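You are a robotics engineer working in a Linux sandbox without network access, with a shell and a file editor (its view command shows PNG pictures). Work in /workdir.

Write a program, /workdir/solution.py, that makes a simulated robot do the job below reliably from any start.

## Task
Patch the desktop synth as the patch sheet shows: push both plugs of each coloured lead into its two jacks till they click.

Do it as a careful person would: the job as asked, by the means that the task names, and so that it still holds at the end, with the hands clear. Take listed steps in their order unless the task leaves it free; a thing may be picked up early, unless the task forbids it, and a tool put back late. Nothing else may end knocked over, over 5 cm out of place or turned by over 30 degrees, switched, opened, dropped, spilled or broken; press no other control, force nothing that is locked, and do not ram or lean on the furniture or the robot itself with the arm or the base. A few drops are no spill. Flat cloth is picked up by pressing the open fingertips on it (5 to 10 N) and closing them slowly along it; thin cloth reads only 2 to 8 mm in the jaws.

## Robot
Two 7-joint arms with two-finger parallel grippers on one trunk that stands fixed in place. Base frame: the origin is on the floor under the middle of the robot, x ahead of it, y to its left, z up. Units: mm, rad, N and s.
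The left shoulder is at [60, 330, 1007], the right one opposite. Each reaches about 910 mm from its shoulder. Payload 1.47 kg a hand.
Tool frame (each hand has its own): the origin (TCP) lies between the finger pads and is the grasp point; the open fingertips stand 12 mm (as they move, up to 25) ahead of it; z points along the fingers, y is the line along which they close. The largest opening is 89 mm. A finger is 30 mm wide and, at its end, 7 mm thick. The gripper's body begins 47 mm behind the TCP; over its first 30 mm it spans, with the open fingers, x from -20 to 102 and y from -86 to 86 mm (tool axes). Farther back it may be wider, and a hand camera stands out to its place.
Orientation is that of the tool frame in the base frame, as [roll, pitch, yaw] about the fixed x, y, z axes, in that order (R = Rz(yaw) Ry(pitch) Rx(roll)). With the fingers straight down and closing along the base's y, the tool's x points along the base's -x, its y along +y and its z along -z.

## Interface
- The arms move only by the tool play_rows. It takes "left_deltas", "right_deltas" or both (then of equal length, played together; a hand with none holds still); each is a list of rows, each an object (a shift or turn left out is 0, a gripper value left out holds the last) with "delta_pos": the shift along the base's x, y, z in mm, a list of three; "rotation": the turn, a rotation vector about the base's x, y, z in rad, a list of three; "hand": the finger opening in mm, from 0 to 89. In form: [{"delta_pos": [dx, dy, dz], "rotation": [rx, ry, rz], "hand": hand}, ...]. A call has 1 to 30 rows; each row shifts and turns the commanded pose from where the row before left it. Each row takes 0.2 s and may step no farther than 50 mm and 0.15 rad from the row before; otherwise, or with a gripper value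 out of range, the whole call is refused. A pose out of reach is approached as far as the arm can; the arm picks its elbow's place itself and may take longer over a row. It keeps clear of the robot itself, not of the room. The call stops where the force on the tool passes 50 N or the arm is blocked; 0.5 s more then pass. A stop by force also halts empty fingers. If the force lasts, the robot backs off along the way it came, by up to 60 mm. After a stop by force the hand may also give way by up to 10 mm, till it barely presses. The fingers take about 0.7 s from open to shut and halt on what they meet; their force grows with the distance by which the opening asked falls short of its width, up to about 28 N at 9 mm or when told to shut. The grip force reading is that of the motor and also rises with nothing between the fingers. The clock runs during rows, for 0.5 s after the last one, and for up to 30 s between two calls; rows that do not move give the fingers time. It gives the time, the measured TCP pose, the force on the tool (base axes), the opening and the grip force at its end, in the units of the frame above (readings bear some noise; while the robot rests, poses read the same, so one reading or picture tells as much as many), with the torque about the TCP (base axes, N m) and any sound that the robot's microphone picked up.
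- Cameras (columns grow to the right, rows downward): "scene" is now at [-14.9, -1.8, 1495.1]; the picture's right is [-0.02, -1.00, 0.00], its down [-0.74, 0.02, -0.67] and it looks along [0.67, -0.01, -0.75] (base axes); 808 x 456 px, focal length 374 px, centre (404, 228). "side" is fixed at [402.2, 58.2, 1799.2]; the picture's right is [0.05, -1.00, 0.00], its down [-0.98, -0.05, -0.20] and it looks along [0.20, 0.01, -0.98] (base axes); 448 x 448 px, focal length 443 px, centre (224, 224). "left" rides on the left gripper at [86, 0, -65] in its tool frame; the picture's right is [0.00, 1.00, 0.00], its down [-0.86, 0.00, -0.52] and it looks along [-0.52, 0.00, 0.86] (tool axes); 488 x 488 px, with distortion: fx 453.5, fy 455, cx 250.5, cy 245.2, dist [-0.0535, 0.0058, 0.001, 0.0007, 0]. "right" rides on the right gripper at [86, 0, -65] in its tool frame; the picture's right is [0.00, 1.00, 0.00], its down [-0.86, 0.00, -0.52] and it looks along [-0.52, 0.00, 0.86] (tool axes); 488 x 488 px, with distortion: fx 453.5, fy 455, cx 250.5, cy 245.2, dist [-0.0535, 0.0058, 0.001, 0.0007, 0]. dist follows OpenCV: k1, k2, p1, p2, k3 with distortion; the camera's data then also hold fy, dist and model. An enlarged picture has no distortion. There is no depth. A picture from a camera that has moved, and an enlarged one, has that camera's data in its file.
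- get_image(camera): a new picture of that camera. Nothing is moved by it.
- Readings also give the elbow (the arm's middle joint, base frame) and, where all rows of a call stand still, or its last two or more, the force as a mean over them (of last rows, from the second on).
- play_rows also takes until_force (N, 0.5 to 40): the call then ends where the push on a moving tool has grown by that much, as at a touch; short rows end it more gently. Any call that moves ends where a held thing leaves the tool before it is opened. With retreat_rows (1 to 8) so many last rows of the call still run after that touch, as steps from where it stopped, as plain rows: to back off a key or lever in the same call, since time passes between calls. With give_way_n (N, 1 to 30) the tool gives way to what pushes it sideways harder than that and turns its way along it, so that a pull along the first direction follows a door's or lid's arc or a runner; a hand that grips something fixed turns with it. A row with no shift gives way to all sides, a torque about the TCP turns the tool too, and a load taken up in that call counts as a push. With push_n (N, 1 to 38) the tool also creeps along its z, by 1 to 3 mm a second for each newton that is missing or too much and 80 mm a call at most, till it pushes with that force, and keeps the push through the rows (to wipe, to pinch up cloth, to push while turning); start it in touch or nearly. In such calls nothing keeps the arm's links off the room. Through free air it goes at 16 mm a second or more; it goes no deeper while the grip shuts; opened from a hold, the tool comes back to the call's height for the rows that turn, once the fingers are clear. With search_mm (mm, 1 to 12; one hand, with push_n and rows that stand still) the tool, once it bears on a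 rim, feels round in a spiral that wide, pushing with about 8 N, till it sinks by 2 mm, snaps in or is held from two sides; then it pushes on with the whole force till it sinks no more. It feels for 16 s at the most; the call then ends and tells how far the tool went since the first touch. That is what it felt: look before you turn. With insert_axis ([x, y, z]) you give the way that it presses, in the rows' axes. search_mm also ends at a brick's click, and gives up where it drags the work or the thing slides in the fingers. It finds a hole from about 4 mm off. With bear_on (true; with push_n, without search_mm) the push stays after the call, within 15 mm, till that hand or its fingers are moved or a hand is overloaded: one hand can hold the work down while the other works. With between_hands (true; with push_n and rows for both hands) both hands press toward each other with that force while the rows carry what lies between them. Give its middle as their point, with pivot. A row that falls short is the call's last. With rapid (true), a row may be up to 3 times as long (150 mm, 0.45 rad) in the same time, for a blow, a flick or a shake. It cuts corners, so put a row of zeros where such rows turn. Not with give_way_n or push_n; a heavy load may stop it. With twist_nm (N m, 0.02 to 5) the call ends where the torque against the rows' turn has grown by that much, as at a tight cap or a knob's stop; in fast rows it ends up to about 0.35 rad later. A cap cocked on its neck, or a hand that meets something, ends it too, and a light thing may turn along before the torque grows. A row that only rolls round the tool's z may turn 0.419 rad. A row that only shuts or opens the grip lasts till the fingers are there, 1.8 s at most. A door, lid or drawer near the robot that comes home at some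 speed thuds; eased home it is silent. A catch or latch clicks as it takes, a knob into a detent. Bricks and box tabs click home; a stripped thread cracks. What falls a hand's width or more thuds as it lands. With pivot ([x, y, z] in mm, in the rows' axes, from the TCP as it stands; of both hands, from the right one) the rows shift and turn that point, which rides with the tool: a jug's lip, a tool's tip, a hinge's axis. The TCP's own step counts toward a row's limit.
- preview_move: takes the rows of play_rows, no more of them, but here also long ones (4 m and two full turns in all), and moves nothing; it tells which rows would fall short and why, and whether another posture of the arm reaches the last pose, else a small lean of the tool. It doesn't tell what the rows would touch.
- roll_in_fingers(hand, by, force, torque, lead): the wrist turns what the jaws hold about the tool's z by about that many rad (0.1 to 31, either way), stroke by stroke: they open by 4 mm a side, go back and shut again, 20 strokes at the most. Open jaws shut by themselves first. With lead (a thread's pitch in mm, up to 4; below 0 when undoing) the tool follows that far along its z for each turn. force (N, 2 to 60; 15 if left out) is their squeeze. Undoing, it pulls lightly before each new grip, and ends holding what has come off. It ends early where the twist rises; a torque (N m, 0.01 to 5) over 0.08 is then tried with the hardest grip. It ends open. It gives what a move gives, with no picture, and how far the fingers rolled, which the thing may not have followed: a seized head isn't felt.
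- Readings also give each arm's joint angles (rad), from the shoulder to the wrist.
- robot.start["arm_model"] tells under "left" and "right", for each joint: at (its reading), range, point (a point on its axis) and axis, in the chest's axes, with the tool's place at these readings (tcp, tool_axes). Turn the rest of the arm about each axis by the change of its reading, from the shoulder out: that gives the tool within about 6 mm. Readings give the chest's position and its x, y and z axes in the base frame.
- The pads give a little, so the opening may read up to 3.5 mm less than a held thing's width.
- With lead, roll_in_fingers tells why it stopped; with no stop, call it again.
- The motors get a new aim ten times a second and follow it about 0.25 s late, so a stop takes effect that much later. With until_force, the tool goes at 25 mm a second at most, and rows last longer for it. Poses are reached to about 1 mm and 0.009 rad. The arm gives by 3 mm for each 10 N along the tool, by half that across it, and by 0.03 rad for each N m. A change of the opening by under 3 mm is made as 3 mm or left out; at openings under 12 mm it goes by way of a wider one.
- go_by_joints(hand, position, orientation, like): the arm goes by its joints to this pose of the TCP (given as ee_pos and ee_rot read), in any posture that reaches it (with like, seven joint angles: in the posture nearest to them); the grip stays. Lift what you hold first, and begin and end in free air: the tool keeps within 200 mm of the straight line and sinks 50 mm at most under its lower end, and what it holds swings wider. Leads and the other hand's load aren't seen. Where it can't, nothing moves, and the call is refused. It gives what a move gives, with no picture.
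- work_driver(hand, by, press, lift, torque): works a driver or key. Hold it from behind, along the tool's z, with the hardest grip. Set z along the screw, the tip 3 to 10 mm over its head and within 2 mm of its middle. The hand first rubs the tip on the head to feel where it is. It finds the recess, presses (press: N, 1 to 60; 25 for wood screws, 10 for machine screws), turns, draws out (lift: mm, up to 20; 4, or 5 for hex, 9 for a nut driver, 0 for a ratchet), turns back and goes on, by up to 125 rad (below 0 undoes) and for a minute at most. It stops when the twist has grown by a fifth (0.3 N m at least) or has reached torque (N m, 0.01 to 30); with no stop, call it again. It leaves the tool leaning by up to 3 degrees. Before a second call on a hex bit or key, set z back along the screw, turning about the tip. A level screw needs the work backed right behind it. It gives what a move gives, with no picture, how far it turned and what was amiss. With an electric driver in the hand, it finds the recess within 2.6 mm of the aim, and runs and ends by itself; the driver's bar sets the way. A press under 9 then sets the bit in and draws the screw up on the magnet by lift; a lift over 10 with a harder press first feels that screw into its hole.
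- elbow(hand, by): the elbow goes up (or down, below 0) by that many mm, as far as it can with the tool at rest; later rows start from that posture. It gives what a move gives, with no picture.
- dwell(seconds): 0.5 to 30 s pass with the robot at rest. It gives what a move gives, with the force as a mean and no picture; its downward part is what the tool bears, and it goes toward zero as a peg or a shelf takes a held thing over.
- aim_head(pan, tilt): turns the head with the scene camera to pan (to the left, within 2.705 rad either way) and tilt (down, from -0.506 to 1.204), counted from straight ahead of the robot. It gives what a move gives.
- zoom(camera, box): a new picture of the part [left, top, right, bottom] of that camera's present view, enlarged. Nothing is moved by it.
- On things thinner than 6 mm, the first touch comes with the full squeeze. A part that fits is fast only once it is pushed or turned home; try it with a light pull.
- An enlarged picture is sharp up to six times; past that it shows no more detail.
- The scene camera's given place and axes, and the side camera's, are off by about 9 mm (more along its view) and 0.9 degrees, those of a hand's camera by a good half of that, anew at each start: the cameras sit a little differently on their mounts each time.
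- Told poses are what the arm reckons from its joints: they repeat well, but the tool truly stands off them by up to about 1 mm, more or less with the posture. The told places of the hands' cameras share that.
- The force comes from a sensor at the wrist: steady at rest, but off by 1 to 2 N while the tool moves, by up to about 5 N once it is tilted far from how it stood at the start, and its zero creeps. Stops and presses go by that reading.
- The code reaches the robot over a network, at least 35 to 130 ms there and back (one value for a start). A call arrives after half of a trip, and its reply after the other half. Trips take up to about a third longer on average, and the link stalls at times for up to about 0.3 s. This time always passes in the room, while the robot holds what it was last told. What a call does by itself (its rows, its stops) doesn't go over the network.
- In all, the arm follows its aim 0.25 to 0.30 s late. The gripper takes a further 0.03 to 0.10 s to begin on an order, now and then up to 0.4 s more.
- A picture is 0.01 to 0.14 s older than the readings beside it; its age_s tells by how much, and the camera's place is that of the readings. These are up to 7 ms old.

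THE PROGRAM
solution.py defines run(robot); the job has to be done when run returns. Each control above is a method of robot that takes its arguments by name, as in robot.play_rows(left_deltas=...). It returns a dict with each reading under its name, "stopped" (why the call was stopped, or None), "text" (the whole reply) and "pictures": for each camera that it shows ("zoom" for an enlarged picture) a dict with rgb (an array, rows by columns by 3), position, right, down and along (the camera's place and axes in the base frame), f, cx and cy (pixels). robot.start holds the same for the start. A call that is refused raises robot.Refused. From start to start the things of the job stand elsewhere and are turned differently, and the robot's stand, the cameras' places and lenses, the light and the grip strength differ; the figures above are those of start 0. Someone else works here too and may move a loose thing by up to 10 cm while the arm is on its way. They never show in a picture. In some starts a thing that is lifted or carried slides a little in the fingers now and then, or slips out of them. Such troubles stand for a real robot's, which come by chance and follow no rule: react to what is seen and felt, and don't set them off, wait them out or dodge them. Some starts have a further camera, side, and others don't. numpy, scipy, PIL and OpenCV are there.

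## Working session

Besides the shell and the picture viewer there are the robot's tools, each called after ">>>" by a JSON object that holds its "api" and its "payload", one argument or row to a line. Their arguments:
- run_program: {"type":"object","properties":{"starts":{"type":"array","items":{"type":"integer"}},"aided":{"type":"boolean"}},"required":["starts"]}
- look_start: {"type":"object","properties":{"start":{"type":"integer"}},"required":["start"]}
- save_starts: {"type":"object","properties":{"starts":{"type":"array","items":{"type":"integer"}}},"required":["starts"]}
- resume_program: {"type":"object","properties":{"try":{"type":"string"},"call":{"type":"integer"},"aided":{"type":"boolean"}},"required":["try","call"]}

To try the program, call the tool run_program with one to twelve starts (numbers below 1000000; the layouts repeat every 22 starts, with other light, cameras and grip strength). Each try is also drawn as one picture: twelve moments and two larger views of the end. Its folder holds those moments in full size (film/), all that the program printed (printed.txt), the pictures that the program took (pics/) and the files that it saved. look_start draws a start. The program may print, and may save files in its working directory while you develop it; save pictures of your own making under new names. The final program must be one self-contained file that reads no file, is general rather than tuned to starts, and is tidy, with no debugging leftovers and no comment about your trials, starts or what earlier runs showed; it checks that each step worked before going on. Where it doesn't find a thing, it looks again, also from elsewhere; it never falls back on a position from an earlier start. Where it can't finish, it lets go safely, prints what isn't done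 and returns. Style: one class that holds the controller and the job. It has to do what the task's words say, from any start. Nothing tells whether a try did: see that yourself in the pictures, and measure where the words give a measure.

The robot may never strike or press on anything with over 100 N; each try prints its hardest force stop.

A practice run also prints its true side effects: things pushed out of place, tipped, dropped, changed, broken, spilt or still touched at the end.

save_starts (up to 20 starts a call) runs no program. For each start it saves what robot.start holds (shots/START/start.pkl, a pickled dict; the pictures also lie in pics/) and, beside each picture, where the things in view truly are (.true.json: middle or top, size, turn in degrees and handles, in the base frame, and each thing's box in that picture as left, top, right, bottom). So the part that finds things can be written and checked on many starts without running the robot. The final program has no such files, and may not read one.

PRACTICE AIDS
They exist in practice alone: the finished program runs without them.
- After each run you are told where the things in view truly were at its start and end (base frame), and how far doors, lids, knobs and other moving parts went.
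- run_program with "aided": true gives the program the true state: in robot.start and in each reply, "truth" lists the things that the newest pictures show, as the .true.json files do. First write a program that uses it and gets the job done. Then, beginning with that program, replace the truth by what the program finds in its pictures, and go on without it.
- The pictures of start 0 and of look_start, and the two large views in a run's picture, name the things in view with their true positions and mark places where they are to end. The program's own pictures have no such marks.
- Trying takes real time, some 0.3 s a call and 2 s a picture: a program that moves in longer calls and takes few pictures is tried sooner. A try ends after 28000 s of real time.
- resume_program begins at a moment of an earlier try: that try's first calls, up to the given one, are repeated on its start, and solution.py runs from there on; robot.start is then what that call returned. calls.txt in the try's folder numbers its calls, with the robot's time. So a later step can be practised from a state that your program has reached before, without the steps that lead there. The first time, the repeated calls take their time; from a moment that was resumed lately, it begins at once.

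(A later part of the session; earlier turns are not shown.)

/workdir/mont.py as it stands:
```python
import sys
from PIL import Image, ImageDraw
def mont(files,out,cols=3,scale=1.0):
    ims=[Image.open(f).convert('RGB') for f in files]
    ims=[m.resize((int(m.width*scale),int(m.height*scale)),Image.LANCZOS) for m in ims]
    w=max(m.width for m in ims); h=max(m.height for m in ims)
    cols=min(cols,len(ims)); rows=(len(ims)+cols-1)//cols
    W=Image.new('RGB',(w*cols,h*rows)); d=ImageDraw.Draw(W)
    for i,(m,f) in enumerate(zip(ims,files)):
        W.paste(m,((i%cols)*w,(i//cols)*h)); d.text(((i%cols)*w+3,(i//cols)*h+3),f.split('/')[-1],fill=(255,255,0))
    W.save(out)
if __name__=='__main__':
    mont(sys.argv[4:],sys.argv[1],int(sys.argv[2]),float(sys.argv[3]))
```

>>> {"api": "run_program", "payload": {
  "starts": [34,39,42,37,31,27,28,29,30,32,33,35]
}}

```text
start 34: the program ran to its end; ended at 1918 s after 1279 calls; force stops 0; side effects: none; picture: runs/026_start34/film.png
truly, at the start (base frame, mm): red patch lead middle [758.0, -318.0, 733.0]; red patch plug middle [668.0, -305.0, 737.0], turned -37.0 degrees; red patch plug middle [673.0, -349.0, 737.0], turned 77.0 degrees; orange patch lead middle [680.0, 295.0, 733.0]; orange patch plug middle [591.0, 280.0, 737.0], turned -38.0 degrees; orange patch plug middle [608.0, 240.0, 737.0], turned 49.0 degrees; yellow patch lead middle [540.0, -335.0, 733.0]; yellow patch plug middle [567.0, -248.0, 737.0], turned -154.0 degrees; yellow patch plug middle [523.0, -246.0, 737.0], turned -68.0 degrees; green patch lead middle [526.0, 165.0, 733.0]; green patch plug middle [524.0, 75.0, 737.0], turned 29.0 degrees; green patch plug middle [567.0, 85.0, 737.0], turned 177.0 degrees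; blue patch lead middle [738.0, 170.0, 733.0]; blue patch plug middle [650.0, 192.0, 737.0], turned -75.0 degrees; blue patch plug middle [650.0, 148.0, 737.0], turned 75.0 degrees; purple patch lead middle [536.0, -120.0, 733.0]
truly, at the end (base frame, mm): red patch lead middle [690.0, 20.0, 871.0]; red patch plug middle [690.0, 71.0, 793.0], turned 171.0 degrees; red patch plug middle [648.0, -17.0, 793.0], turned -177.0 degrees; orange patch lead middle [673.0, 49.0, 880.0]; orange patch plug middle [694.0, 29.0, 793.0], turned 27.0 degrees; orange patch plug middle [640.0, 66.0, 793.0], turned 166.0 degrees; yellow patch lead middle [704.0, 17.0, 844.0]; yellow patch plug middle [644.0, 24.0, 793.0], turned -157.0 degrees; yellow patch plug middle [697.0, -13.0, 793.0], turned -135.0 degrees; green patch lead middle [713.0, -138.0, 848.0]; green patch plug middle [705.0, -96.0, 793.0], turned 168.0 degrees; green patch plug middle [659.0, -143.0, 793.0], turned 161.0 degrees; blue patch lead middle [698.0, -113.0, 868.0]; blue patch plug middle [652.0, -59.0, 793.0], turned -167.0 degrees; blue patch plug middle [713.0, -180.0, 793.0], turned -140.0 degrees; purple patch lead middle [722.0, -198.0, 835.0]
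All leads are patched.

start 39: the program ran to its end; ended at 3231 s after 1967 calls; force stops 1, the hardest at 50 N; side effects: none; picture: runs/026_start39/film.png
truly, at the start (base frame, mm): red patch lead middle [735.0, -327.0, 733.0]; red patch plug middle [647.0, -305.0, 737.0], turned -43.0 degrees; red patch plug middle [647.0, -349.0, 737.0], turned 71.0 degrees; orange patch lead middle [707.0, 267.0, 733.0]; orange patch plug middle [620.0, 293.0, 737.0], turned -64.0 degrees; orange patch plug middle [618.0, 249.0, 737.0], turned 24.0 degrees; yellow patch lead middle [534.0, -318.0, 733.0]; yellow patch plug middle [554.0, -229.0, 737.0], turned -151.0 degrees; yellow patch plug middle [510.0, -230.0, 737.0], turned -64.0 degrees; green patch lead middle [550.0, 213.0, 733.0]; green patch plug middle [515.0, 130.0, 737.0], turned 7.0 degrees; green patch plug middle [558.0, 123.0, 737.0], turned 156.0 degrees; blue patch lead middle [758.0, 130.0, 733.0]; blue patch plug middle [686.0, 185.0, 737.0], turned -95.0 degrees; blue patch plug middle [668.0, 144.0, 737.0], turned 33.0 degrees; purple patch lead middle [542.0, -104.0, 733.0]
truly, at the end (base frame, mm): red patch lead middle [664.0, 13.0, 868.0]; red patch plug middle [660.0, 65.0, 793.0], turned 166.0 degrees; red patch plug middle [620.0, -24.0, 793.0], turned 161.0 degrees; orange patch lead middle [656.0, 61.0, 868.0]; orange patch plug middle [665.0, 24.0, 793.0], turned 26.0 degrees; orange patch plug middle [611.0, 60.0, 793.0], turned 171.0 degrees; yellow patch lead middle [670.0, 2.0, 820.0]; yellow patch plug middle [615.0, 18.0, 793.0], turned -163.0 degrees; yellow patch plug middle [670.0, -18.0, 793.0], turned -130.0 degrees; green patch lead middle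 [687.0, -144.0, 855.0]; green patch plug middle [679.0, -102.0, 793.0], turned 168.0 degrees; green patch plug middle [634.0, -149.0, 793.0], turned -171.0 degrees; blue patch lead middle [585.0, -50.0, 809.0]; blue patch plug middle [519.0, -89.0, 738.0], turned 132.0 degrees; blue patch plug middle [624.0, -65.0, 793.0], turned -118.0 degrees; purple patch lead middle [692.0, -205.0, 838.0]
Not plugged in: blue (back row).

start 42: the program ran to its end; ended at 1651 s after 1043 calls; force stops 0; side effects: none; picture: runs/026_start42/film.png
truly, at the start (base frame, mm): red patch lead middle [732.0, -365.0, 733.0]; red patch plug middle [642.0, -357.0, 737.0], turned -34.0 degrees; red patch plug middle [649.0, -400.0, 737.0], turned 80.0 degrees; orange patch lead middle [789.0, 221.0, 733.0]; orange patch plug middle [701.0, 243.0, 737.0], turned -61.0 degrees; orange patch plug middle [701.0, 199.0, 737.0], turned 25.0 degrees; yellow patch lead middle [524.0, -377.0, 733.0]; yellow patch plug middle [548.0, -290.0, 737.0], turned -153.0 degrees; yellow patch plug middle [504.0, -289.0, 737.0], turned -66.0 degrees; green patch lead middle [556.0, 158.0, 733.0]; green patch plug middle [532.0, 71.0, 737.0], turned 15.0 degrees; green patch plug middle [576.0, 70.0, 737.0], turned 163.0 degrees; blue patch lead middle [795.0, 125.0, 733.0]; blue patch plug middle [706.0, 145.0, 737.0], turned -72.0 degrees; blue patch plug middle [707.0, 101.0, 737.0], turned 74.0 degrees; purple patch lead middle [525.0, -142.0, 733.0]
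truly, at the end (base frame, mm): red patch lead middle [690.0, -12.0, 847.0]; red patch plug middle [692.0, 24.0, 793.0], turned 165.0 degrees; red patch plug middle [641.0, -60.0, 793.0], turned 160.0 degrees; orange patch lead middle [679.0, 13.0, 875.0]; orange patch plug middle [691.0, -18.0, 793.0], turned 17.0 degrees; orange patch plug middle [642.0, 24.0, 793.0], turned -164.0 degrees; yellow patch lead middle [701.0, -31.0, 840.0]; yellow patch plug middle [641.0, -18.0, 793.0], turned -162.0 degrees; yellow patch plug middle [691.0, -60.0, 793.0], turned -139.0 degrees; green patch lead middle [697.0, -184.0, 852.0]; green patch plug middle [691.0, -144.0, 793.0], turned 159.0 degrees; green patch plug middle [641.0, -186.0, 793.0], turned 166.0 degrees; blue patch lead middle [685.0, -159.0, 864.0]; blue patch plug middle [641.0, -102.0, 793.0], turned -161.0 degrees; blue patch plug middle [690.0, -228.0, 793.0], turned 178.0 degrees; purple patch lead middle [699.0, -239.0, 834.0]
All leads are patched.

start 37: the program ran to its end; ended at 1729 s after 1147 calls; force stops 0; side effects: none; picture: runs/026_start37/film.png
truly, at the start (base frame, mm): red patch lead middle [721.0, -429.0, 733.0]; red patch plug middle [632.0, -412.0, 737.0], turned -65.0 degrees; red patch plug middle [634.0, -455.0, 737.0], turned 68.0 degrees; orange patch lead middle [714.0, 173.0, 733.0]; orange patch plug middle [626.0, 196.0, 737.0], turned -62.0 degrees; orange patch plug middle [625.0, 152.0, 737.0], turned 25.0 degrees; yellow patch lead middle [578.0, -406.0, 733.0]; yellow patch plug middle [565.0, -316.0, 737.0], turned -114.0 degrees; yellow patch plug middle [525.0, -332.0, 737.0], turned -68.0 degrees; green patch lead middle [544.0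, 52.0, 733.0]; green patch plug middle [519.0, -35.0, 737.0], turned 14.0 degrees; green patch plug middle [563.0, -36.0, 737.0], turned 162.0 degrees; blue patch lead middle [809.0, 82.0, 733.0]; blue patch plug middle [723.0, 113.0, 737.0], turned -79.0 degrees; blue patch plug middle [719.0, 69.0, 737.0], turned 67.0 degrees; purple patch lead middle [571.0, -310.0, 733.0]
truly, at the end (base frame, mm): red patch lead middle [718.0, -93.0, 869.0]; red patch plug middle [719.0, -42.0, 793.0], turned 166.0 degrees; red patch plug middle [672.0, -127.0, 793.0], turned 177.0 degrees; orange patch lead middle [698.0, -65.0, 880.0]; orange patch plug middle [720.0, -84.0, 793.0], turned 46.0 degrees; orange patch plug middle [669.0, -43.0, 793.0], turned 165.0 degrees; yellow patch lead middle [727.0, -94.0, 845.0]; yellow patch plug middle [670.0, -85.0, 793.0], turned 170.0 degrees; yellow patch plug middle [722.0, -126.0, 793.0], turned -162.0 degrees; green patch lead middle [732.0, -247.0, 856.0]; green patch plug middle [724.0, -210.0, 793.0], turned 141.0 degrees; green patch plug middle [676.0, -253.0, 793.0], turned 178.0 degrees; blue patch lead middle [722.0, -224.0, 863.0]; blue patch plug middle [673.0, -169.0, 793.0], turned -172.0 degrees; blue patch plug middle [727.0, -294.0, 793.0], turned -146.0 degrees; purple patch lead middle [729.0, -312.0, 831.0]
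All leads are patched.

start 31: the program ran to its end; ended at 1916 s after 1294 calls; force stops 0; side effects: none; picture: runs/026_start31/film.png
truly, at the start (base frame, mm): red patch lead middle [825.0, 279.0, 733.0]; red patch plug middle [748.0, 231.0, 737.0], turned 3.0 degrees; red patch plug middle [779.0, 200.0, 737.0], turned 117.0 degrees; orange patch lead middle [389.0, 717.0, 733.0]; orange patch plug middle [315.0, 660.0, 737.0], turned -30.0 degrees; orange patch plug middle [356.0, 634.0, 737.0], turned 131.0 degrees; yellow patch lead middle [634.0, 118.0, 733.0]; yellow patch plug middle [585.0, 195.0, 737.0], turned -105.0 degrees; yellow patch plug middle [555.0, 163.0, 737.0], turned -18.0 degrees; green patch lead middle [293.0, 505.0, 733.0]; green patch plug middle [323.0, 419.0, 737.0], turned 49.0 degrees; green patch plug middle [360.0, 443.0, 737.0], turned -162.0 degrees; blue patch lead middle [463.0, 673.0, 733.0]; blue patch plug middle [407.0, 605.0, 737.0], turned 144.0 degrees; blue patch plug middle [436.0, 586.0, 737.0], turned -12.0 degrees; purple patch lead middle [516.0, 253.0, 733.0]
truly, at the end (base frame, mm): red patch lead middle [515.0, 464.0, 869.0]; red patch plug middle [478.0, 500.0, 793.0], turned -166.0 degrees; red patch plug middle [506.0, 407.0, 793.0], turned -166.0 degrees; orange patch lead middle [480.0, 491.0, 823.0]; orange patch plug middle [509.0, 472.0, 793.0], turned 114.0 degrees; orange patch plug middle [444.0, 463.0, 793.0], turned -125.0 degrees; yellow patch lead middle [510.0, 472.0, 827.0]; yellow patch plug middle [475.0, 435.0, 793.0], turned -88.0 degrees; yellow patch plug middle [540.0, 444.0, 793.0], turned -64.0 degrees; green patch lead middle [636.0, 361.0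, 849.0]; green patch plug middle [602.0, 387.0, 793.0], turned -174.0 degrees; green patch plug middle [600.0, 322.0, 793.0], turned -153.0 degrees; blue patch lead middle [609.0, 373.0, 865.0]; blue patch plug middle [538.0, 378.0, 793.0], turned -114.0 degrees; blue patch plug middle [664.0, 331.0, 793.0], turned -124.0 degrees; purple patch lead middle [683.0, 322.0, 847.0]
All leads are patched.

start 27: the program ran to its end; ended at 2044 s after 1278 calls; force stops 0; side effects: none; picture: runs/026_start27/film.png
truly, at the start (base frame, mm): red patch lead middle [769.0, -238.0, 733.0]; red patch plug middle [683.0, -208.0, 737.0], turned -48.0 degrees; red patch plug middle [679.0, -251.0, 737.0], turned 65.0 degrees; orange patch lead middle [646.0, 381.0, 733.0]; orange patch plug middle [557.0, 395.0, 737.0], turned -57.0 degrees; orange patch plug middle [560.0, 352.0, 737.0], turned 30.0 degrees; yellow patch lead middle [537.0, -229.0, 733.0]; yellow patch plug middle [556.0, -140.0, 737.0], turned -150.0 degrees; yellow patch plug middle [512.0, -141.0, 737.0], turned -63.0 degrees; green patch lead middle [524.0, 247.0, 733.0]; green patch plug middle [524.0, 156.0, 737.0], turned 30.0 degrees; green patch plug middle [567.0, 167.0, 737.0], turned 179.0 degrees; blue patch lead middle [712.0, 273.0, 733.0]; blue patch plug middle [629.0, 311.0, 737.0], turned -83.0 degrees; blue patch plug middle [622.0, 267.0, 737.0], turned 63.0 degrees; purple patch lead middle [573.0, -39.0, 733.0]
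truly, at the end (base frame, mm): red patch lead middle [693.0, 118.0, 872.0]; red patch plug middle [696.0, 168.0, 793.0], turned 146.0 degrees; red patch plug middle [651.0, 81.0, 793.0], turned -162.0 degrees; orange patch lead middle [692.0, 176.0, 855.0]; orange patch plug middle [699.0, 126.0, 793.0], turned 39.0 degrees; orange patch plug middle [646.0, 165.0, 793.0], turned -175.0 degrees; yellow patch lead middle [703.0, 132.0, 840.0]; yellow patch plug middle [649.0, 123.0, 793.0], turned -160.0 degrees; yellow patch plug middle [701.0, 84.0, 793.0], turned -153.0 degrees; green patch lead middle [711.0, -44.0, 845.0]; green patch plug middle [706.0, 1.0, 793.0], turned 169.0 degrees; green patch plug middle [659.0, -44.0, 793.0], turned 161.0 degrees; blue patch lead middle [678.0, -18.0, 836.0]; blue patch plug middle [654.0, 39.0, 793.0], turned -175.0 degrees; blue patch plug middle [711.0, -83.0, 793.0], turned -140.0 degrees; purple patch lead middle [723.0, -100.0, 837.0]
Setback: there is no free way for the arm.
Setback: there is no free way for the arm.
Setback: there is no free way for the arm.
Setback: there is no free way for the arm.
The arm is not parked: there is no free way for the arm.
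All plugs have clicked, but they could not be inspected.

start 28: the program ran to its end; ended at 1655 s after 1055 calls; force stops 0; side effects: none; picture: runs/026_start28/film.png
truly, at the start (base frame, mm): red patch lead middle [849.0, -332.0, 733.0]; red patch plug middle [759.0, -317.0, 737.0], turned -22.0 degrees; red patch plug middle [763.0, -361.0, 737.0], turned 59.0 degrees; orange patch lead middle [681.0, 250.0, 733.0]; orange patch plug middle [600.0, 290.0, 737.0], turned -74.0 degrees; orange patch plug middle [590.0, 247.0, 737.0], turned 13.0 degrees; yellow patch lead middle [575.0, -306.0, 733.0]; yellow patch plug middle [585.0, -215.0, 737.0], turned -115.0 degrees; yellow patch plug middle [540.0, -222.0, 737.0], turned -73.0 degrees; green patch lead middle [586.0, 170.0, 733.0]; green patch plug middle [548.0, 88.0, 737.0], turned 5.0 degrees; green patch plug middle [591.0, 80.0, 737.0], turned 154.0 degrees; blue patch lead middle [776.0, 177.0, 733.0]; blue patch plug middle [688.0, 198.0, 737.0], turned -72.0 degrees; blue patch plug middle [689.0, 154.0, 737.0], turned 74.0 degrees; purple patch lead middle [564.0, -173.0, 733.0]
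truly, at the end (base frame, mm): red patch lead middle [685.0, 33.0, 876.0]; red patch plug middle [665.0, -14.0, 793.0], turned -179.0 degrees; red patch plug middle [713.0, 71.0, 793.0], turned 19.0 degrees; orange patch lead middle [710.0, 81.0, 850.0]; orange patch plug middle [714.0, 30.0, 793.0], turned 38.0 degrees; orange patch plug middle [663.0, 70.0, 793.0], turned 164.0 degrees; yellow patch lead middle [712.0, 28.0, 846.0]; yellow patch plug middle [715.0, -13.0, 793.0], turned 110.0 degrees; yellow patch plug middle [664.0, 28.0, 793.0], turned -159.0 degrees; green patch lead middle [718.0, -122.0, 820.0]; green patch plug middle [668.0, -140.0, 793.0], turned 168.0 degrees; green patch plug middle [717.0, -96.0, 793.0], turned 179.0 degrees; blue patch lead middle [709.0, -112.0, 868.0]; blue patch plug middle [666.0, -56.0, 793.0], turned 170.0 degrees; blue patch plug middle [719.0, -180.0, 793.0], turned -163.0 degrees; purple patch lead middle [722.0, -202.0, 838.0]
All leads are patched.

start 29: the program ran to its end; ended at 2051 s after 1388 calls; force stops 0; side effects: none; picture: runs/026_start29/film.png
truly, at the start (base frame, mm): red patch lead middle [723.0, -394.0, 733.0]; red patch plug middle [639.0, -360.0, 737.0], turned -51.0 degrees; red patch plug middle [633.0, -403.0, 737.0], turned 63.0 degrees; orange patch lead middle [688.0, 246.0, 733.0]; orange patch plug middle [599.0, 227.0, 737.0], turned -35.0 degrees; orange patch plug middle [619.0, 188.0, 737.0], turned 52.0 degrees; yellow patch lead middle [571.0, -389.0, 733.0]; yellow patch plug middle [569.0, -298.0, 737.0], turned -136.0 degrees; yellow patch plug middle [526.0, -310.0, 737.0], turned -48.0 degrees; green patch lead middle [526.0, 107.0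, 733.0]; green patch plug middle [521.0, 17.0, 737.0], turned 27.0 degrees; green patch plug middle [564.0, 25.0, 737.0], turned 175.0 degrees; blue patch lead middle [756.0, 118.0, 733.0]; blue patch plug middle [669.0, 142.0, 737.0], turned -74.0 degrees; blue patch plug middle [668.0, 98.0, 737.0], turned 72.0 degrees; purple patch lead middle [556.0, -181.0, 733.0]
truly, at the end (base frame, mm): red patch lead middle [707.0, -37.0, 835.0]; red patch plug middle [707.0, 24.0, 793.0], turned 142.0 degrees; red patch plug middle [654.0, -57.0, 793.0], turned 175.0 degrees; orange patch lead middle [705.0, 16.0, 827.0]; orange patch plug middle [705.0, -18.0, 793.0], turned -177.0 degrees; orange patch plug middle [657.0, 26.0, 793.0], turned 179.0 degrees; yellow patch lead middle [700.0, -25.0, 873.0]; yellow patch plug middle [655.0, -15.0, 793.0], turned 174.0 degrees; yellow patch plug middle [704.0, -60.0, 793.0], turned -142.0 degrees; green patch lead middle [703.0, -186.0, 853.0]; green patch plug middle [700.0, -144.0, 793.0], turned 161.0 degrees; green patch plug middle [648.0, -183.0, 793.0], turned 170.0 degrees; blue patch lead middle [691.0, -159.0, 862.0]; blue patch plug middle [696.0, -228.0, 793.0], turned 15.0 degrees; blue patch plug middle [652.0, -99.0, 793.0], turned -178.0 degrees; purple patch lead middle [700.0, -246.0, 834.0]
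All leads are patched.

start 30: the program ran to its end; ended at 1643 s after 1052 calls; force stops 0; side effects: none; picture: runs/026_start30/film.png
truly, at the start (base frame, mm): red patch lead middle [738.0, -330.0, 733.0]; red patch plug middle [650.0, -308.0, 737.0], turned -51.0 degrees; red patch plug middle [650.0, -352.0, 737.0], turned 73.0 degrees; orange patch lead middle [690.0, 245.0, 733.0]; orange patch plug middle [608.0, 287.0, 737.0], turned -75.0 degrees; orange patch plug middle [599.0, 244.0, 737.0], turned 13.0 degrees; yellow patch lead middle [510.0, -343.0, 733.0]; yellow patch plug middle [568.0, -272.0, 737.0], turned -176.0 degrees; yellow patch plug middle [528.0, -254.0, 737.0], turned -90.0 degrees; green patch lead middle [531.0, 191.0, 733.0]; green patch plug middle [506.0, 104.0, 737.0], turned 14.0 degrees; green patch plug middle [550.0, 103.0, 737.0], turned 162.0 degrees; blue patch lead middle [794.0, 170.0, 733.0]; blue patch plug middle [711.0, 207.0, 737.0], turned -83.0 degrees; blue patch plug middle [704.0, 163.0, 737.0], turned 63.0 degrees; purple patch lead middle [573.0, -182.0, 733.0]
truly, at the end (base frame, mm): red patch lead middle [708.0, 11.0, 870.0]; red patch plug middle [715.0, 62.0, 793.0], turned 153.0 degrees; red patch plug middle [660.0, -19.0, 793.0], turned 171.0 degrees; orange patch lead middle [717.0, 66.0, 835.0]; orange patch plug middle [713.0, 20.0, 793.0], turned 67.0 degrees; orange patch plug middle [665.0, 65.0, 793.0], turned 165.0 degrees; yellow patch lead middle [706.0, 21.0, 828.0]; yellow patch plug middle [663.0, 23.0, 793.0], turned -166.0 degrees; yellow patch plug middle [710.0, -22.0, 793.0], turned -135.0 degrees; green patch lead middle [705.0, -150.0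, 853.0]; green patch plug middle [705.0, -106.0, 793.0], turned 164.0 degrees; green patch plug middle [652.0, -145.0, 793.0], turned 160.0 degrees; blue patch lead middle [698.0, -117.0, 862.0]; blue patch plug middle [657.0, -61.0, 793.0], turned -86.0 degrees; blue patch plug middle [699.0, -190.0, 793.0], turned -108.0 degrees; purple patch lead middle [703.0, -202.0, 828.0]
All leads are patched.

start 32: the program ran to its end; ended at 1706 s after 1092 calls; force stops 0; side effects: none; picture: runs/026_start32/film.png
truly, at the start (base frame, mm): red patch lead middle [727.0, -429.0, 733.0]; red patch plug middle [638.0, -412.0, 737.0], turned -40.0 degrees; red patch plug middle [640.0, -456.0, 737.0], turned 74.0 degrees; orange patch lead middle [716.0, 176.0, 733.0]; orange patch plug middle [626.0, 188.0, 737.0], turned -55.0 degrees; orange patch plug middle [631.0, 144.0, 737.0], turned 32.0 degrees; yellow patch lead middle [564.0, -467.0, 733.0]; yellow patch plug middle [570.0, -376.0, 737.0], turned -141.0 degrees; yellow patch plug middle [527.0, -384.0, 737.0], turned -55.0 degrees; green patch lead middle [553.0, 65.0, 733.0]; green patch plug middle [525.0, -21.0, 737.0], turned 12.0 degrees; green patch plug middle [569.0, -24.0, 737.0], turned 161.0 degrees; blue patch lead middle [726.0, 81.0, 733.0]; blue patch plug middle [635.0, 85.0, 737.0], turned -61.0 degrees; blue patch plug middle [644.0, 42.0, 737.0], turned 85.0 degrees; purple patch lead middle [589.0, -262.0, 733.0]
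truly, at the end (base frame, mm): red patch lead middle [721.0, -92.0, 869.0]; red patch plug middle [722.0, -41.0, 793.0], turned 172.0 degrees; red patch plug middle [675.0, -127.0, 793.0], turned 169.0 degrees; orange patch lead middle [688.0, -58.0, 877.0]; orange patch plug middle [723.0, -83.0, 793.0], turned 50.0 degrees; orange patch plug middle [672.0, -43.0, 793.0], turned 163.0 degrees; yellow patch lead middle [728.0, -101.0, 820.0]; yellow patch plug middle [673.0, -85.0, 793.0], turned -165.0 degrees; yellow patch plug middle [725.0, -125.0, 793.0], turned -141.0 degrees; green patch lead middle [735.0, -246.0, 861.0]; green patch plug middle [728.0, -209.0, 793.0], turned 165.0 degrees; green patch plug middle [680.0, -253.0, 793.0], turned -178.0 degrees; blue patch lead middle [720.0, -226.0, 868.0]; blue patch plug middle [677.0, -169.0, 793.0], turned 161.0 degrees; blue patch plug middle [731.0, -293.0, 793.0], turned -149.0 degrees; purple patch lead middle [734.0, -311.0, 836.0]
All leads are patched.

start 33: the program ran to its end; ended at 1621 s after 1047 calls; force stops 0; side effects: none; picture: runs/026_start33/film.png
truly, at the start (base frame, mm): red patch lead middle [764.0, -287.0, 733.0]; red patch plug middle [676.0, -266.0, 737.0], turned -43.0 degrees; red patch plug middle [676.0, -309.0, 737.0], turned 71.0 degrees; orange patch lead middle [761.0, 279.0, 733.0]; orange patch plug middle [683.0, 325.0, 737.0], turned -77.0 degrees; orange patch plug middle [671.0, 282.0, 737.0], turned 9.0 degrees; yellow patch lead middle [549.0, -304.0, 733.0]; yellow patch plug middle [563.0, -214.0, 737.0], turned -146.0 degrees; yellow patch plug middle [519.0, -219.0, 737.0], turned -59.0 degrees; green patch lead middle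 [580.0, 207.0, 733.0]; green patch plug middle [538.0, 127.0, 737.0], turned 2.0 degrees; green patch plug middle [580.0, 116.0, 737.0], turned 151.0 degrees; blue patch lead middle [742.0, 212.0, 733.0]; blue patch plug middle [655.0, 235.0, 737.0], turned -74.0 degrees; blue patch plug middle [654.0, 192.0, 737.0], turned 72.0 degrees; purple patch lead middle [510.0, -69.0, 733.0]
truly, at the end (base frame, mm): red patch lead middle [700.0, 65.0, 871.0]; red patch plug middle [704.0, 116.0, 793.0], turned 140.0 degrees; red patch plug middle [656.0, 31.0, 793.0], turned -175.0 degrees; orange patch lead middle [697.0, 108.0, 872.0]; orange patch plug middle [705.0, 74.0, 793.0], turned -7.0 degrees; orange patch plug middle [654.0, 115.0, 793.0], turned -162.0 degrees; yellow patch lead middle [709.0, 79.0, 845.0]; yellow patch plug middle [655.0, 73.0, 793.0], turned -164.0 degrees; yellow patch plug middle [706.0, 32.0, 793.0], turned -155.0 degrees; green patch lead middle [708.0, -77.0, 824.0]; green patch plug middle [658.0, -95.0, 793.0], turned 165.0 degrees; green patch plug middle [707.0, -52.0, 793.0], turned -162.0 degrees; blue patch lead middle [704.0, -65.0, 863.0]; blue patch plug middle [657.0, -11.0, 793.0], turned -171.0 degrees; blue patch plug middle [709.0, -136.0, 793.0], turned -119.0 degrees; purple patch lead middle [713.0, -155.0, 832.0]
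All leads are patched.

start 35: the program ran to its end; ended at 2398 s after 1484 calls; force stops 1, the hardest at 50 N; side effects: none; picture: runs/026_start35/film.png
truly, at the start (base frame, mm): red patch lead middle [787.0, -242.0, 733.0]; red patch plug middle [702.0, -209.0, 737.0], turned -50.0 degrees; red patch plug middle [697.0, -253.0, 737.0], turned 63.0 degrees; orange patch lead middle [785.0, 368.0, 733.0]; orange patch plug middle [694.0, 374.0, 737.0], turned -51.0 degrees; orange patch plug middle [702.0, 331.0, 737.0], turned 36.0 degrees; yellow patch lead middle [569.0, -295.0, 733.0]; yellow patch plug middle [578.0, -205.0, 737.0], turned -144.0 degrees; yellow patch plug middle [535.0, -211.0, 737.0], turned -57.0 degrees; green patch lead middle [523.0, 292.0, 733.0]; green patch plug middle [522.0, 202.0, 737.0], turned 29.0 degrees; green patch plug middle [565.0, 212.0, 737.0], turned 178.0 degrees; blue patch lead middle [738.0, 270.0, 733.0]; blue patch plug middle [650.0, 292.0, 737.0], turned -75.0 degrees; blue patch plug middle [650.0, 248.0, 737.0], turned 75.0 degrees; purple patch lead middle [509.0, 25.0, 733.0]
truly, at the end (base frame, mm): red patch lead middle [690.0, 128.0, 874.0]; red patch plug middle [698.0, 176.0, 793.0], turned 158.0 degrees; red patch plug middle [650.0, 91.0, 793.0], turned -159.0 degrees; orange patch lead middle [699.0, 183.0, 841.0]; orange patch plug middle [699.0, 134.0, 793.0], turned 65.0 degrees; orange patch plug middle [648.0, 175.0, 793.0], turned 179.0 degrees; yellow patch lead middle [701.0, 140.0, 842.0]; yellow patch plug middle [649.0, 133.0, 793.0], turned -159.0 degrees; yellow patch plug middle [699.0, 92.0, 793.0], turned -157.0 degrees; green patch lead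 middle [708.0, -33.0, 840.0]; green patch plug middle [652.0, -35.0, 793.0], turned -164.0 degrees; green patch plug middle [701.0, 8.0, 793.0], turned -73.0 degrees; blue patch lead middle [696.0, -6.0, 864.0]; blue patch plug middle [650.0, 49.0, 793.0], turned -166.0 degrees; blue patch plug middle [702.0, -76.0, 793.0], turned -151.0 degrees; purple patch lead middle [706.0, -95.0, 840.0]
Setback: there is no free way for the arm.
Setback: there is no free way for the arm.
Setback: there is no free way for the arm.
Setback: there is no free way for the arm.
Setback: there is no free way for the arm.
The arm is not parked: there is no free way for the arm.
All plugs have clicked, but they could not be inspected.
```

```bash
cd /workdir && cp -r src src_026 && cat s.sh z.sh && for s in 34 39 42 37 31 27 28 29 30 32 33 35; do echo "== $s"; grep -E "SETBACK|leave stopped|drag|detour|thud|REFUSED|PROUD|mend" runs/026_start$s/printed.txt | cut -c1-170 | head -40; done
```

```text
#!/bin/bash
# condensed log of a try
grep -v '   \.' $1/log.txt | grep -v " jacks \| survey \| press \| carry room\| close \| touch \|heard: snap\| patch " | sed 's/array//g; s/  */ /g' | cut -c1-${2:-170}
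#!/bin/bash
# montage of the last zoom of each given try
f=""; for d in "$@"; do f="$f $(ls $d/pics/*_zoom.png | sort -V | tail -1)"; done
python3 /workdir/mont.py /workdir/v/a.png ${COLS:-2} ${SC:-0.9} $f
== 34
== 39
== 42
== 37
== 31
== 27
== 28
== 29
== 30
== 32
== 33
== 35
```

```bash
cd /workdir && for s in 34 39 42 37 31 27 28 29 30 32 33 35; do echo "== $s"; grep -E "SETBACK|leave stopped|drag|detour|thud|REFUSED|PROUD|mend" runs/026_start$s/log.txt | sed 's/array//g; s/  */ /g' | cut -c1-130 | head -40; done
```

```text
== 34
 32.6 #27 detour 51.18 2
 37.5 #31 detour 48.56 2
 77.0 #60 detour 49.26 2
 82.5 #64 detour 38.37 2
 187.0 #129 detour 28.68 2
 281.7 #188 detour 29.94 2
 377.9 #250 detour 25.97 2
 498.1 #331 detour 31.93 2
 578.8 #381 detour 24.03 2
 697.6 #459 detour 35.82 2
 706.8 #464 detour 15.22 2
 778.8 #511 detour 27.2 2
 892.0 #585 detour 37.35 2
 897.3 #589 detour 13.09 2
 1080.6 #704 detour 26.07 2
 1096.6 #713 detour 41.63 2
 1185.6 #770 detour 30.13 2
 1335.4 #862 detour 27.6 2
 1434.1 #928 detour 25.81 2
 1537.1 #997 detour 25.69 2
 1556.0 #1010 detour 32.04 2
 1562.5 #1014 PROUD set() -1.01
 1562.5 #1014 detour 50.79 2
 1583.9 #1029 PROUD {14} -1.34
 1594.0 #1038 detour 44.03 2
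 1599.1 #1042 mend 0.86 [-0.47 -0.05 1.76] False
 1599.1 #1042 detour 25.67 2
 1645.1 #1075 detour 31.73 2
 1651.3 #1079 PROUD set() -0.97
 1651.3 #1079 detour 50.41 2
 1672.5 #1094 PROUD {14} -1.36
 1682.5 #1103 detour 25.43 2
 1687.5 #1107 mend 0.87 [-0.23 -0.18 2.04] True
 1687.5 #1107 detour 31.2 2
 1775.2 #1177 detour 27.48 2
 1792.2 #1189 detour 31.65 2
 1797.7 #1193 PROUD set() -1.0
 1797.7 #1193 detour 50.46 2
 1819.1 #1208 PROUD {14} -1.01
 1829.3 #1217 detour 43.48 2
== 39
 34.2 #27 detour 36.65 2
 39.4 #31 detour 52.43 2
 79.6 #60 detour 48.83 2
 85.0 #64 detour 37.56 2
 111.1 #81 detour 32.98 2
 192.2 #131 detour 21.84 2
 401.9 #267 detour 27.0 2
 617.0 #408 detour 28.37 2
 742.2 #485 detour 35.34 2
 747.7 #489 detour 12.44 1
 938.3 #610 detour 18.73 2
 1045.2 #678 detour 25.27 2
 1168.2 #758 detour 35.94 2
 1177.2 #763 detour 13.41 2
 1255.6 #815 detour 23.25 2
 1412.2 #914 detour 25.84 2
 1528.3 #990 REFUSED [ 1.15 0.07 -0.29 2.52 -1.8 0.73 1.9 ] [ 0.03 0.14 0.16 2.72 -0.49 -1.05 0.12]
 1543.7 #998 drag 2.7 [ -0. -60. 0.] 51.0
 1889.5 #1188 detour 29.98 2
 1906.5 #1200 detour 31.18 2
 1912.2 #1204 PROUD set() -0.21
 1912.2 #1204 detour 50.11 2
 1930.3 #1217 REFUSED [-0.53 -0.09 0.48 2.42 1.72 0.64 -1.7 ] [ 1.16 0.73 -0.28 2.39 1.12 -1.25 -0.3 ]
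 1932.4 #1219 REFUSED [ 0.33 0.32 0.08 2.4 1.42 -0.3 -1. ] [ 1.16 0.73 -0.28 2.39 1.12 -1.25 -0.3 ]
 1937.6 #1224 PROUD set() -0.63
 1937.6 #1224 detour 32.35 2
 2324.4 #1437 detour 28.67 2
 2337.9 #1448 detour 31.27 2
 2343.6 #1452 PROUD set() -0.44
 2343.6 #1452 detour 48.52 2
 2362.3 #1465 REFUSED [-0.52 -0.09 0.48 2.42 1.72 0.62 -1.7 ] [ 1.16 0.73 -0.28 2.39 1.12 -1.25 -0.3 ]
 2364.4 #1467 REFUSED [ 0.28 0.32 0.14 2.41 1.39 -0.33 -0.98] [ 1.16 0.73 -0.28 2.39 1.12 -1.25 -0.3 ]
 2369.5 #1472 PROUD set() -0.91
 2369.5 #1472 detour 32.36 2
 2751.8 #1680 detour 29.13 2
 2765.4 #1691 detour 31.07 2
 2771.2 #1695 PROUD set() -0.42
 2771.2 #1695 detour 49.15 2
 2788.7 #1708 REFUSED [-0.43 -0.09 0.39 2.42 1.72 0.62 -1.71] [ 1.16 0.73 -0.28 2.39 1.12 -1.25 -0.3 ]
 2790.8 #1710 REFUSED [ 0.38 0.32 0.03 2.41 1.41 -0.3 -1. ] [ 1.16 0.73 -0.28 2.39 1.12 -1.25 -0.3 ]
== 42
 33.6 #27 detour 33.67 2
 38.3 #31 detour 53.24 2
 76.6 #59 detour 47.94 2
 82.2 #63 detour 32.93 2
 191.1 #129 detour 25.48 2
 388.4 #254 detour 28.26 2
 411.4 #269 detour 34.5 2
 508.6 #329 detour 37.95 2
 779.8 #495 detour 25.27 2
 897.7 #568 detour 28.44 2
 912.2 #576 detour 6.39 1
 995.8 #629 detour 26.45 2
 1104.5 #698 detour 9.96 2
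 1134.8 #716 detour 16.03 1
 1165.7 #730 detour 25.44 2
 1273.5 #795 detour 26.82 2
 1623.2 #1021 PROUD set() -0.39
 1634.9 #1031 REFUSED [-0.59 -0.11 0.48 2.43 1.72 0.64 -1.7 ] [ 1.1 0.72 -0.29 2.4 1.12 -1.25 -0.3 ]
 1637.2 #1033 REFUSED [ 0.28 0.3 0.07 2.42 1.43 -0.3 -1. ] [ 1.1 0.72 -0.29 2.4 1.12 -1.25 -0.3 ]
 1642.4 #1038 PROUD set() -0.78
 1644.8 #1039 detour 32.13 2
== 37
 36.1 #31 detour 30.89 2
 76.7 #61 detour 49.56 2
 82.1 #65 detour 46.35 2
 381.0 #259 detour 25.87 2
 683.3 #455 detour 29.59 2
 753.0 #496 detour 27.44 2
 851.3 #557 detour 27.53 2
 969.2 #637 detour 26.68 2
 991.7 #653 detour 41.6 2
 1134.5 #734 detour 35.76 2
 1251.2 #812 detour 27.73 2
 1368.4 #892 detour 33.77 2
 1373.1 #896 detour 24.37 2
 1495.5 #973 detour 27.43 2
 1603.5 #1050 SETBACK pink 15 the plug did not click
 1615.9 #1062 detour 27.69 2
 1623.2 #1067 mend 0.65 [-0.37 -0.12 1.9 ] True
 1623.2 #1067 detour 25.38 2
 1702.8 #1126 detour 42.95 2
 1707.9 #1130 PROUD set() -0.65
 1718.2 #1139 detour 41.62 2
 1723.6 #1143 PROUD set() -0.77
 1723.6 #1143 detour 48.19 2
== 31
 38.3 #32 detour 42.91 2
 180.3 #125 detour 25.31 2
 325.1 #230 SETBACK purple 13 the plug did not click
 334.5 #239 detour 34.37 2
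 347.4 #246 mend 0.19 [-0.54 -0.93 -0.48] True
 347.4 #246 SETBACK purple 13 the plug is not seen in its jack
 381.6 #272 detour 27.17 2
 414.6 #284 detour 28.31 2
 963.5 #656 detour 27.28 2
 991.5 #671 detour 26.24 2
 1083.0 #732 detour 28.11 2
 1198.7 #810 detour 25.89 2
 1206.5 #817 detour 15.61 2
 1236.6 #832 detour 29.32 2
 1454.5 #984 detour 17.71 1
 1676.6 #1127 detour 31.14 2
 1888.2 #1275 detour 25.25 2
 1894.7 #1279 PROUD set() 0.25
 1907.7 #1289 PROUD set() -1.5
 1907.7 #1289 detour 18.45 2
== 27
 34.1 #27 detour 45.35 2
 39.0 #31 detour 48.92 2
 78.5 #60 detour 51.37 2
 84.0 #64 detour 43.81 2
 104.9 #80 detour 42.77 2
 286.3 #188 detour 26.84 2
 392.7 #255 detour 27.97 2
 506.1 #320 detour 25.85 2
 611.6 #384 detour 24.04 2
 723.1 #451 detour 26.59 2
 965.5 #597 detour 38.36 2
 1179.0 #731 detour 10.77 1
 1259.2 #782 detour 29.49 2
 1273.3 #793 detour 37.35 2
 1279.2 #797 detour 16.13 2
 1431.0 #902 SETBACK blue 14 the plug did not click
 1447.4 #914 detour 30.58 2
 1457.3 #921 mend 0.0 [-0. -0. -2.] True
 1457.3 #921 SETBACK blue 14 the plug is not seen in its jack
 1490.9 #949 detour 30.76 2
 1533.6 #974 drag 2.7 [-60. 0. 0.] 51.0
 1618.0 #1017 detour 47.86 2
 1623.1 #1021 detour 25.29 2
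 1710.6 #1075 leave stopped [ 0.68 0.11 -9.68] [-0.4 -0.9 -2.5] True
 1714.2 #1078 leave stopped [ 1.18 -0.82 -13.05] [ 0. -1.3 -3.4] True
 1718.2 #1081 leave stopped [ -6.88 -0.48 -17.1 ] [-0.3 0.1 1.1] True
 1727.1 #1084 detour 2.76 2
 1756.0 #1102 detour 18.62 2
 1840.0 #1153 detour 12.26 2
 1975.1 #1234 detour -7.69 2
 1975.1 #1234 SETBACK in look
 1975.1 #1234 PROUD set() 0.26
 1982.7 #1238 detour -11.13 2
 1982.7 #1238 detour 29.42 2
 1984.4 #1239 SETBACK in look
 1984.4 #1239 detour 26.85 2
 2010.3 #1255 detour -10.37 2
 2010.3 #1255 SETBACK in look
 2010.3 #1255 PROUD set() 0.44
 2017.8 #1259 detour -11.39 2
== 28
 32.5 #27 detour 38.69 2
 37.1 #31 detour 51.28 2
 67.0 #53 detour 35.42 2
 76.4 #60 detour 48.24 2
 81.8 #64 detour 43.69 2
 186.0 #131 detour 30.17 2
 393.6 #254 detour 25.18 2
 713.2 #453 detour 18.66 2
 855.6 #538 detour 29.66 2
 949.8 #598 detour 25.36 2
 971.6 #614 detour 23.96 2
 1054.0 #664 detour 14.65 2
 1081.8 #681 detour 25.59 2
 1249.0 #789 detour 31.32 2
 1419.0 #896 detour 26.04 2
 1488.6 #940 detour 28.09 2
 1606.1 #1020 detour 30.09 2
 1623.2 #1032 detour 33.44 2
 1628.7 #1036 PROUD set() -0.58
 1628.7 #1036 detour 51.32 2
 1650.3 #1051 PROUD set() -1.5
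 1650.3 #1051 detour 48.85 2
== 29
 32.8 #27 detour 38.8 2
 38.1 #31 detour 50.79 2
 77.1 #60 detour 49.22 2
 82.4 #64 detour 41.7 2
 272.8 #180 detour 25.03 2
 294.1 #195 detour 24.73 2
 376.1 #247 detour 28.31 2
 587.8 #381 detour 15.8 2
 689.0 #445 detour 25.94 2
 715.6 #463 detour 26.79 2
 790.6 #505 detour 33.15 2
 994.4 #642 SETBACK blue 3 the plug slipped out of the fingers
 1005.1 #650 detour 25.93 2
 1127.9 #748 SETBACK blue 3 the plug did not click
 1139.7 #760 detour 37.34 2
 1144.8 #764 mend 0.17 [ 0.26 1.08 22.35] True
 1144.8 #764 SETBACK blue 3 the plug is not seen in its jack
 1158.6 #776 REFUSED [ 0.45 -0.03 0.01 2.54 -1.63 0.23 1.54] [-0.71 -0.36 0. 2.03 -0. 1.47 0. ]
 1239.8 #832 detour 33.63 2
 1246.3 #838 REFUSED [-0.71 -0.36 0. 2.03 -0. 1.47 -0. ] [-0.04 0.07 -0.08 2.7 0.06 -0.59 -0.04]
 1252.7 #843 detour 32.72 2
 1257.0 #847 detour 33.99 2
 1279.6 #865 detour 26.22 2
 1301.8 #880 detour 25.79 2
 1592.8 #1070 detour 57.85 2
 1678.9 #1128 SETBACK yellow 10 the plug did not click
 1689.7 #1138 detour 31.74 2
 1698.2 #1145 mend 0.82 [-0.27 0.17 3.36] True
 1698.2 #1145 detour 52.24 2
 1793.4 #1223 detour 36.71 2
 1799.1 #1227 detour 17.6 2
 2026.0 #1367 PROUD set() -0.62
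 2037.5 #1377 REFUSED [-0.58 -0.08 0.48 2.41 1.72 0.61 -1.7 ] [ 1.08 0.73 -0.28 2.38 1.11 -1.25 -0.31]
 2039.5 #1379 REFUSED [ 0.27 0.32 0.08 2.41 1.37 -0.32 -0.95] [ 1.08 0.73 -0.28 2.38 1.11 -1.25 -0.31]
 2045.2 #1384 PROUD set() -0.16
 2045.2 #1384 detour 13.33 2
== 30
 31.9 #27 detour 50.45 2
 36.5 #31 detour 49.32 2
 74.5 #59 detour 49.74 2
 79.8 #63 detour 34.67 2
 306.0 #204 detour 44.41 2
 900.8 #575 detour 31.6 2
 924.5 #591 detour 17.22 1
 952.7 #605 detour 31.64 2
 1050.3 #670 detour 29.4 2
 1147.9 #732 detour 28.28 2
 1163.5 #743 detour 36.24 2
 1175.4 #750 detour 9.58 2
 1254.6 #804 detour 31.0 2
 1372.5 #877 detour 25.3 2
 1381.9 #882 detour 12.01 2
 1432.8 #911 detour 28.06 2
 1502.8 #955 detour 19.18 2
 1523.1 #969 detour 27.29 2
 1615.3 #1030 detour 34.28 2
 1620.1 #1034 PROUD set() 0.14
 1626.8 #1040 detour 32.24 2
 1637.6 #1048 PROUD set() -0.96
 1637.6 #1048 detour 45.14 2
== 32
 40.1 #31 detour 32.2 2
 61.7 #47 REFUSED [-0.2 0.44 0.27 1.87 1.06 0.72 -1.57] [ 0.31 0.29 0. 2.57 -0. -1.01 -0. ]
 83.4 #63 detour 48.96 2
 88.9 #67 detour 48.11 2
 392.6 #257 detour 28.4 2
 711.6 #458 detour 28.91 2
 792.0 #509 detour 25.77 2
 894.6 #571 detour 26.12 2
 1009.4 #644 detour 28.32 2
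 1114.4 #709 detour 27.29 2
 1220.5 #777 detour 30.9 2
 1245.3 #793 detour 39.58 2
 1328.7 #848 leave stopped [ 1.37 0.42 -14.07] [ 2.1 -0.6 -1.4] True
 1332.2 #851 leave stopped [ 1.55 -0.16 -14.71] [ 2.1 -0.6 -2. ] True
 1336.6 #854 leave stopped [ -8.05 0.15 -23.04] [ 1.3 -0.8 0.1] True
 1340.5 #857 leave stopped [ -3.76 14. -18.87] [ 1.7 1.2 -1.1] True
 1344.4 #860 leave stopped [ -1.36 -4.98 -17.03] [ 2. -1.1 -2.4] True
 1349.6 #863 leave stopped [-21.43 -3.2 -32.46] [ 2.6 -0.5 -1.1] True
 1353.9 #866 leave stopped [ 9.84 -1.13 -27.68] [ 1.5 -0.7 -3.4] True
 1356.0 #868 SETBACK orange 9 the hand is caught in a cord
 1358.9 #871 leave stopped [ 1.04 -1.38 -11.74] [ 2. -0.7 -2.4] True
 1362.4 #874 leave stopped [ 0.91 0.89 -12.13] [ 1.9 0.1 -2. ] True
 1366.7 #877 leave stopped [ -8.32 -0.29 -17.39] [ 2.1 -0.3 -2.3] True
 1370.7 #880 leave stopped [ -2.45 12.96 -17.11] [ 1.6 0.4 -1.4] True
 1389.5 #893 detour 25.48 2
 1394.9 #897 detour 15.21 2
 1544.3 #985 detour 29.2 2
 1574.5 #1005 detour 27.89 2
 1679.4 #1071 detour 29.04 2
 1684.2 #1075 PROUD set() -0.69
 1694.5 #1084 detour 42.11 2
 1700.1 #1088 PROUD set() -0.73
 1700.1 #1088 detour 47.37 2
== 33
 33.4 #27 detour 46.01 2
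 38.2 #31 detour 50.96 2
 77.5 #60 detour 49.42 2
 82.6 #64 detour 45.11 2
 109.8 #81 detour 37.69 2
 288.9 #190 detour 25.92 2
 387.0 #254 detour 26.6 2
 502.5 #322 detour 25.96 2
 609.0 #393 detour 27.28 2
 729.9 #470 detour 11.97 1
 823.6 #535 detour 15.8 2
 846.9 #551 detour 32.53 2
 944.8 #614 detour 28.72 2
 1025.8 #666 detour 26.18 2
 1138.7 #738 detour 26.64 2
 1161.5 #755 detour 19.14 1
 1378.9 #891 detour 25.51 2
 1389.0 #897 detour 30.19 2
 1466.7 #948 detour 30.69 2
 1594.4 #1027 PROUD set() -0.85
 1594.4 #1027 detour 36.04 2
 1607.4 #1036 detour 32.89 2
 1616.0 #1043 PROUD set() -1.2
 1616.0 #1043 detour 46.65 2
== 35
 32.4 #27 detour 55.46 2
 37.1 #31 detour 49.27 2
 74.6 #59 detour 51.79 2
 79.6 #63 detour 50.13 2
 188.3 #133 detour 26.88 2
 309.1 #202 detour 17.55 2
 361.7 #232 detour 30.39 2
 461.8 #296 detour 26.5 2
 563.1 #359 detour 27.23 2
 653.6 #413 detour 13.61 2
 761.7 #475 detour 25.52 2
 780.7 #489 SETBACK blue 3 the plug lies where the fingers cannot take it
 804.3 #504 SETBACK blue 3 the plug lies where the fingers cannot take it
 826.5 #520 SETBACK blue 3 the plug lies where the fingers cannot take it
 850.8 #536 SETBACK blue 3 the plug lies where the fingers cannot take it
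 865.5 #546 detour 25.63 2
 872.2 #551 detour 36.2 2
 876.8 #555 detour 26.62 2
 888.6 #563 detour 35.86 2
 977.8 #623 detour 26.94 2
 1101.2 #702 detour 22.36 2
 1200.0 #767 detour 19.77 2
 1327.0 #847 detour 25.8 2
 1450.3 #924 detour 25.62 2
 1551.6 #972 SETBACK pink 15 the lead caught on something
 1553.6 #975 SETBACK in recover the lead caught on something
 1554.7 #976 SETBACK in recover the lead caught on something
 1561.7 #979 detour 29.15 2
 1639.7 #1021 detour 48.72 2
 1697.2 #1051 detour 26.94 2
 1711.9 #1059 drag 2.7 [ -0. -60. 0.] 51.0
 1752.3 #1083 drag 2.7 [ -0. -60. 0.] 51.0
 1790.2 #1105 SETBACK pink 15 the plug is no longer where it was
 1825.5 #1130 SETBACK pink 15 the fingers did not close on the plug alone
 1825.5 #1132 detour 25.61 2
 1848.4 #1148 detour -11.3 2
 1848.4 #1148 SETBACK in look
 1848.4 #1148 PROUD set() -0.25
 1855.5 #1152 detour -7.85 2
 1855.5 #1152 detour 34.75 2
```

```bash
cd /workdir && COLS=3 SC=0.75 ./z.sh runs/026_start{34,39,42,37,31,27,28,29,30,32,33,35}; ./s.sh runs/026_start39 150 | sed -n '/====  blue 14/,$p' | head -90
```

```text
(no output)
```

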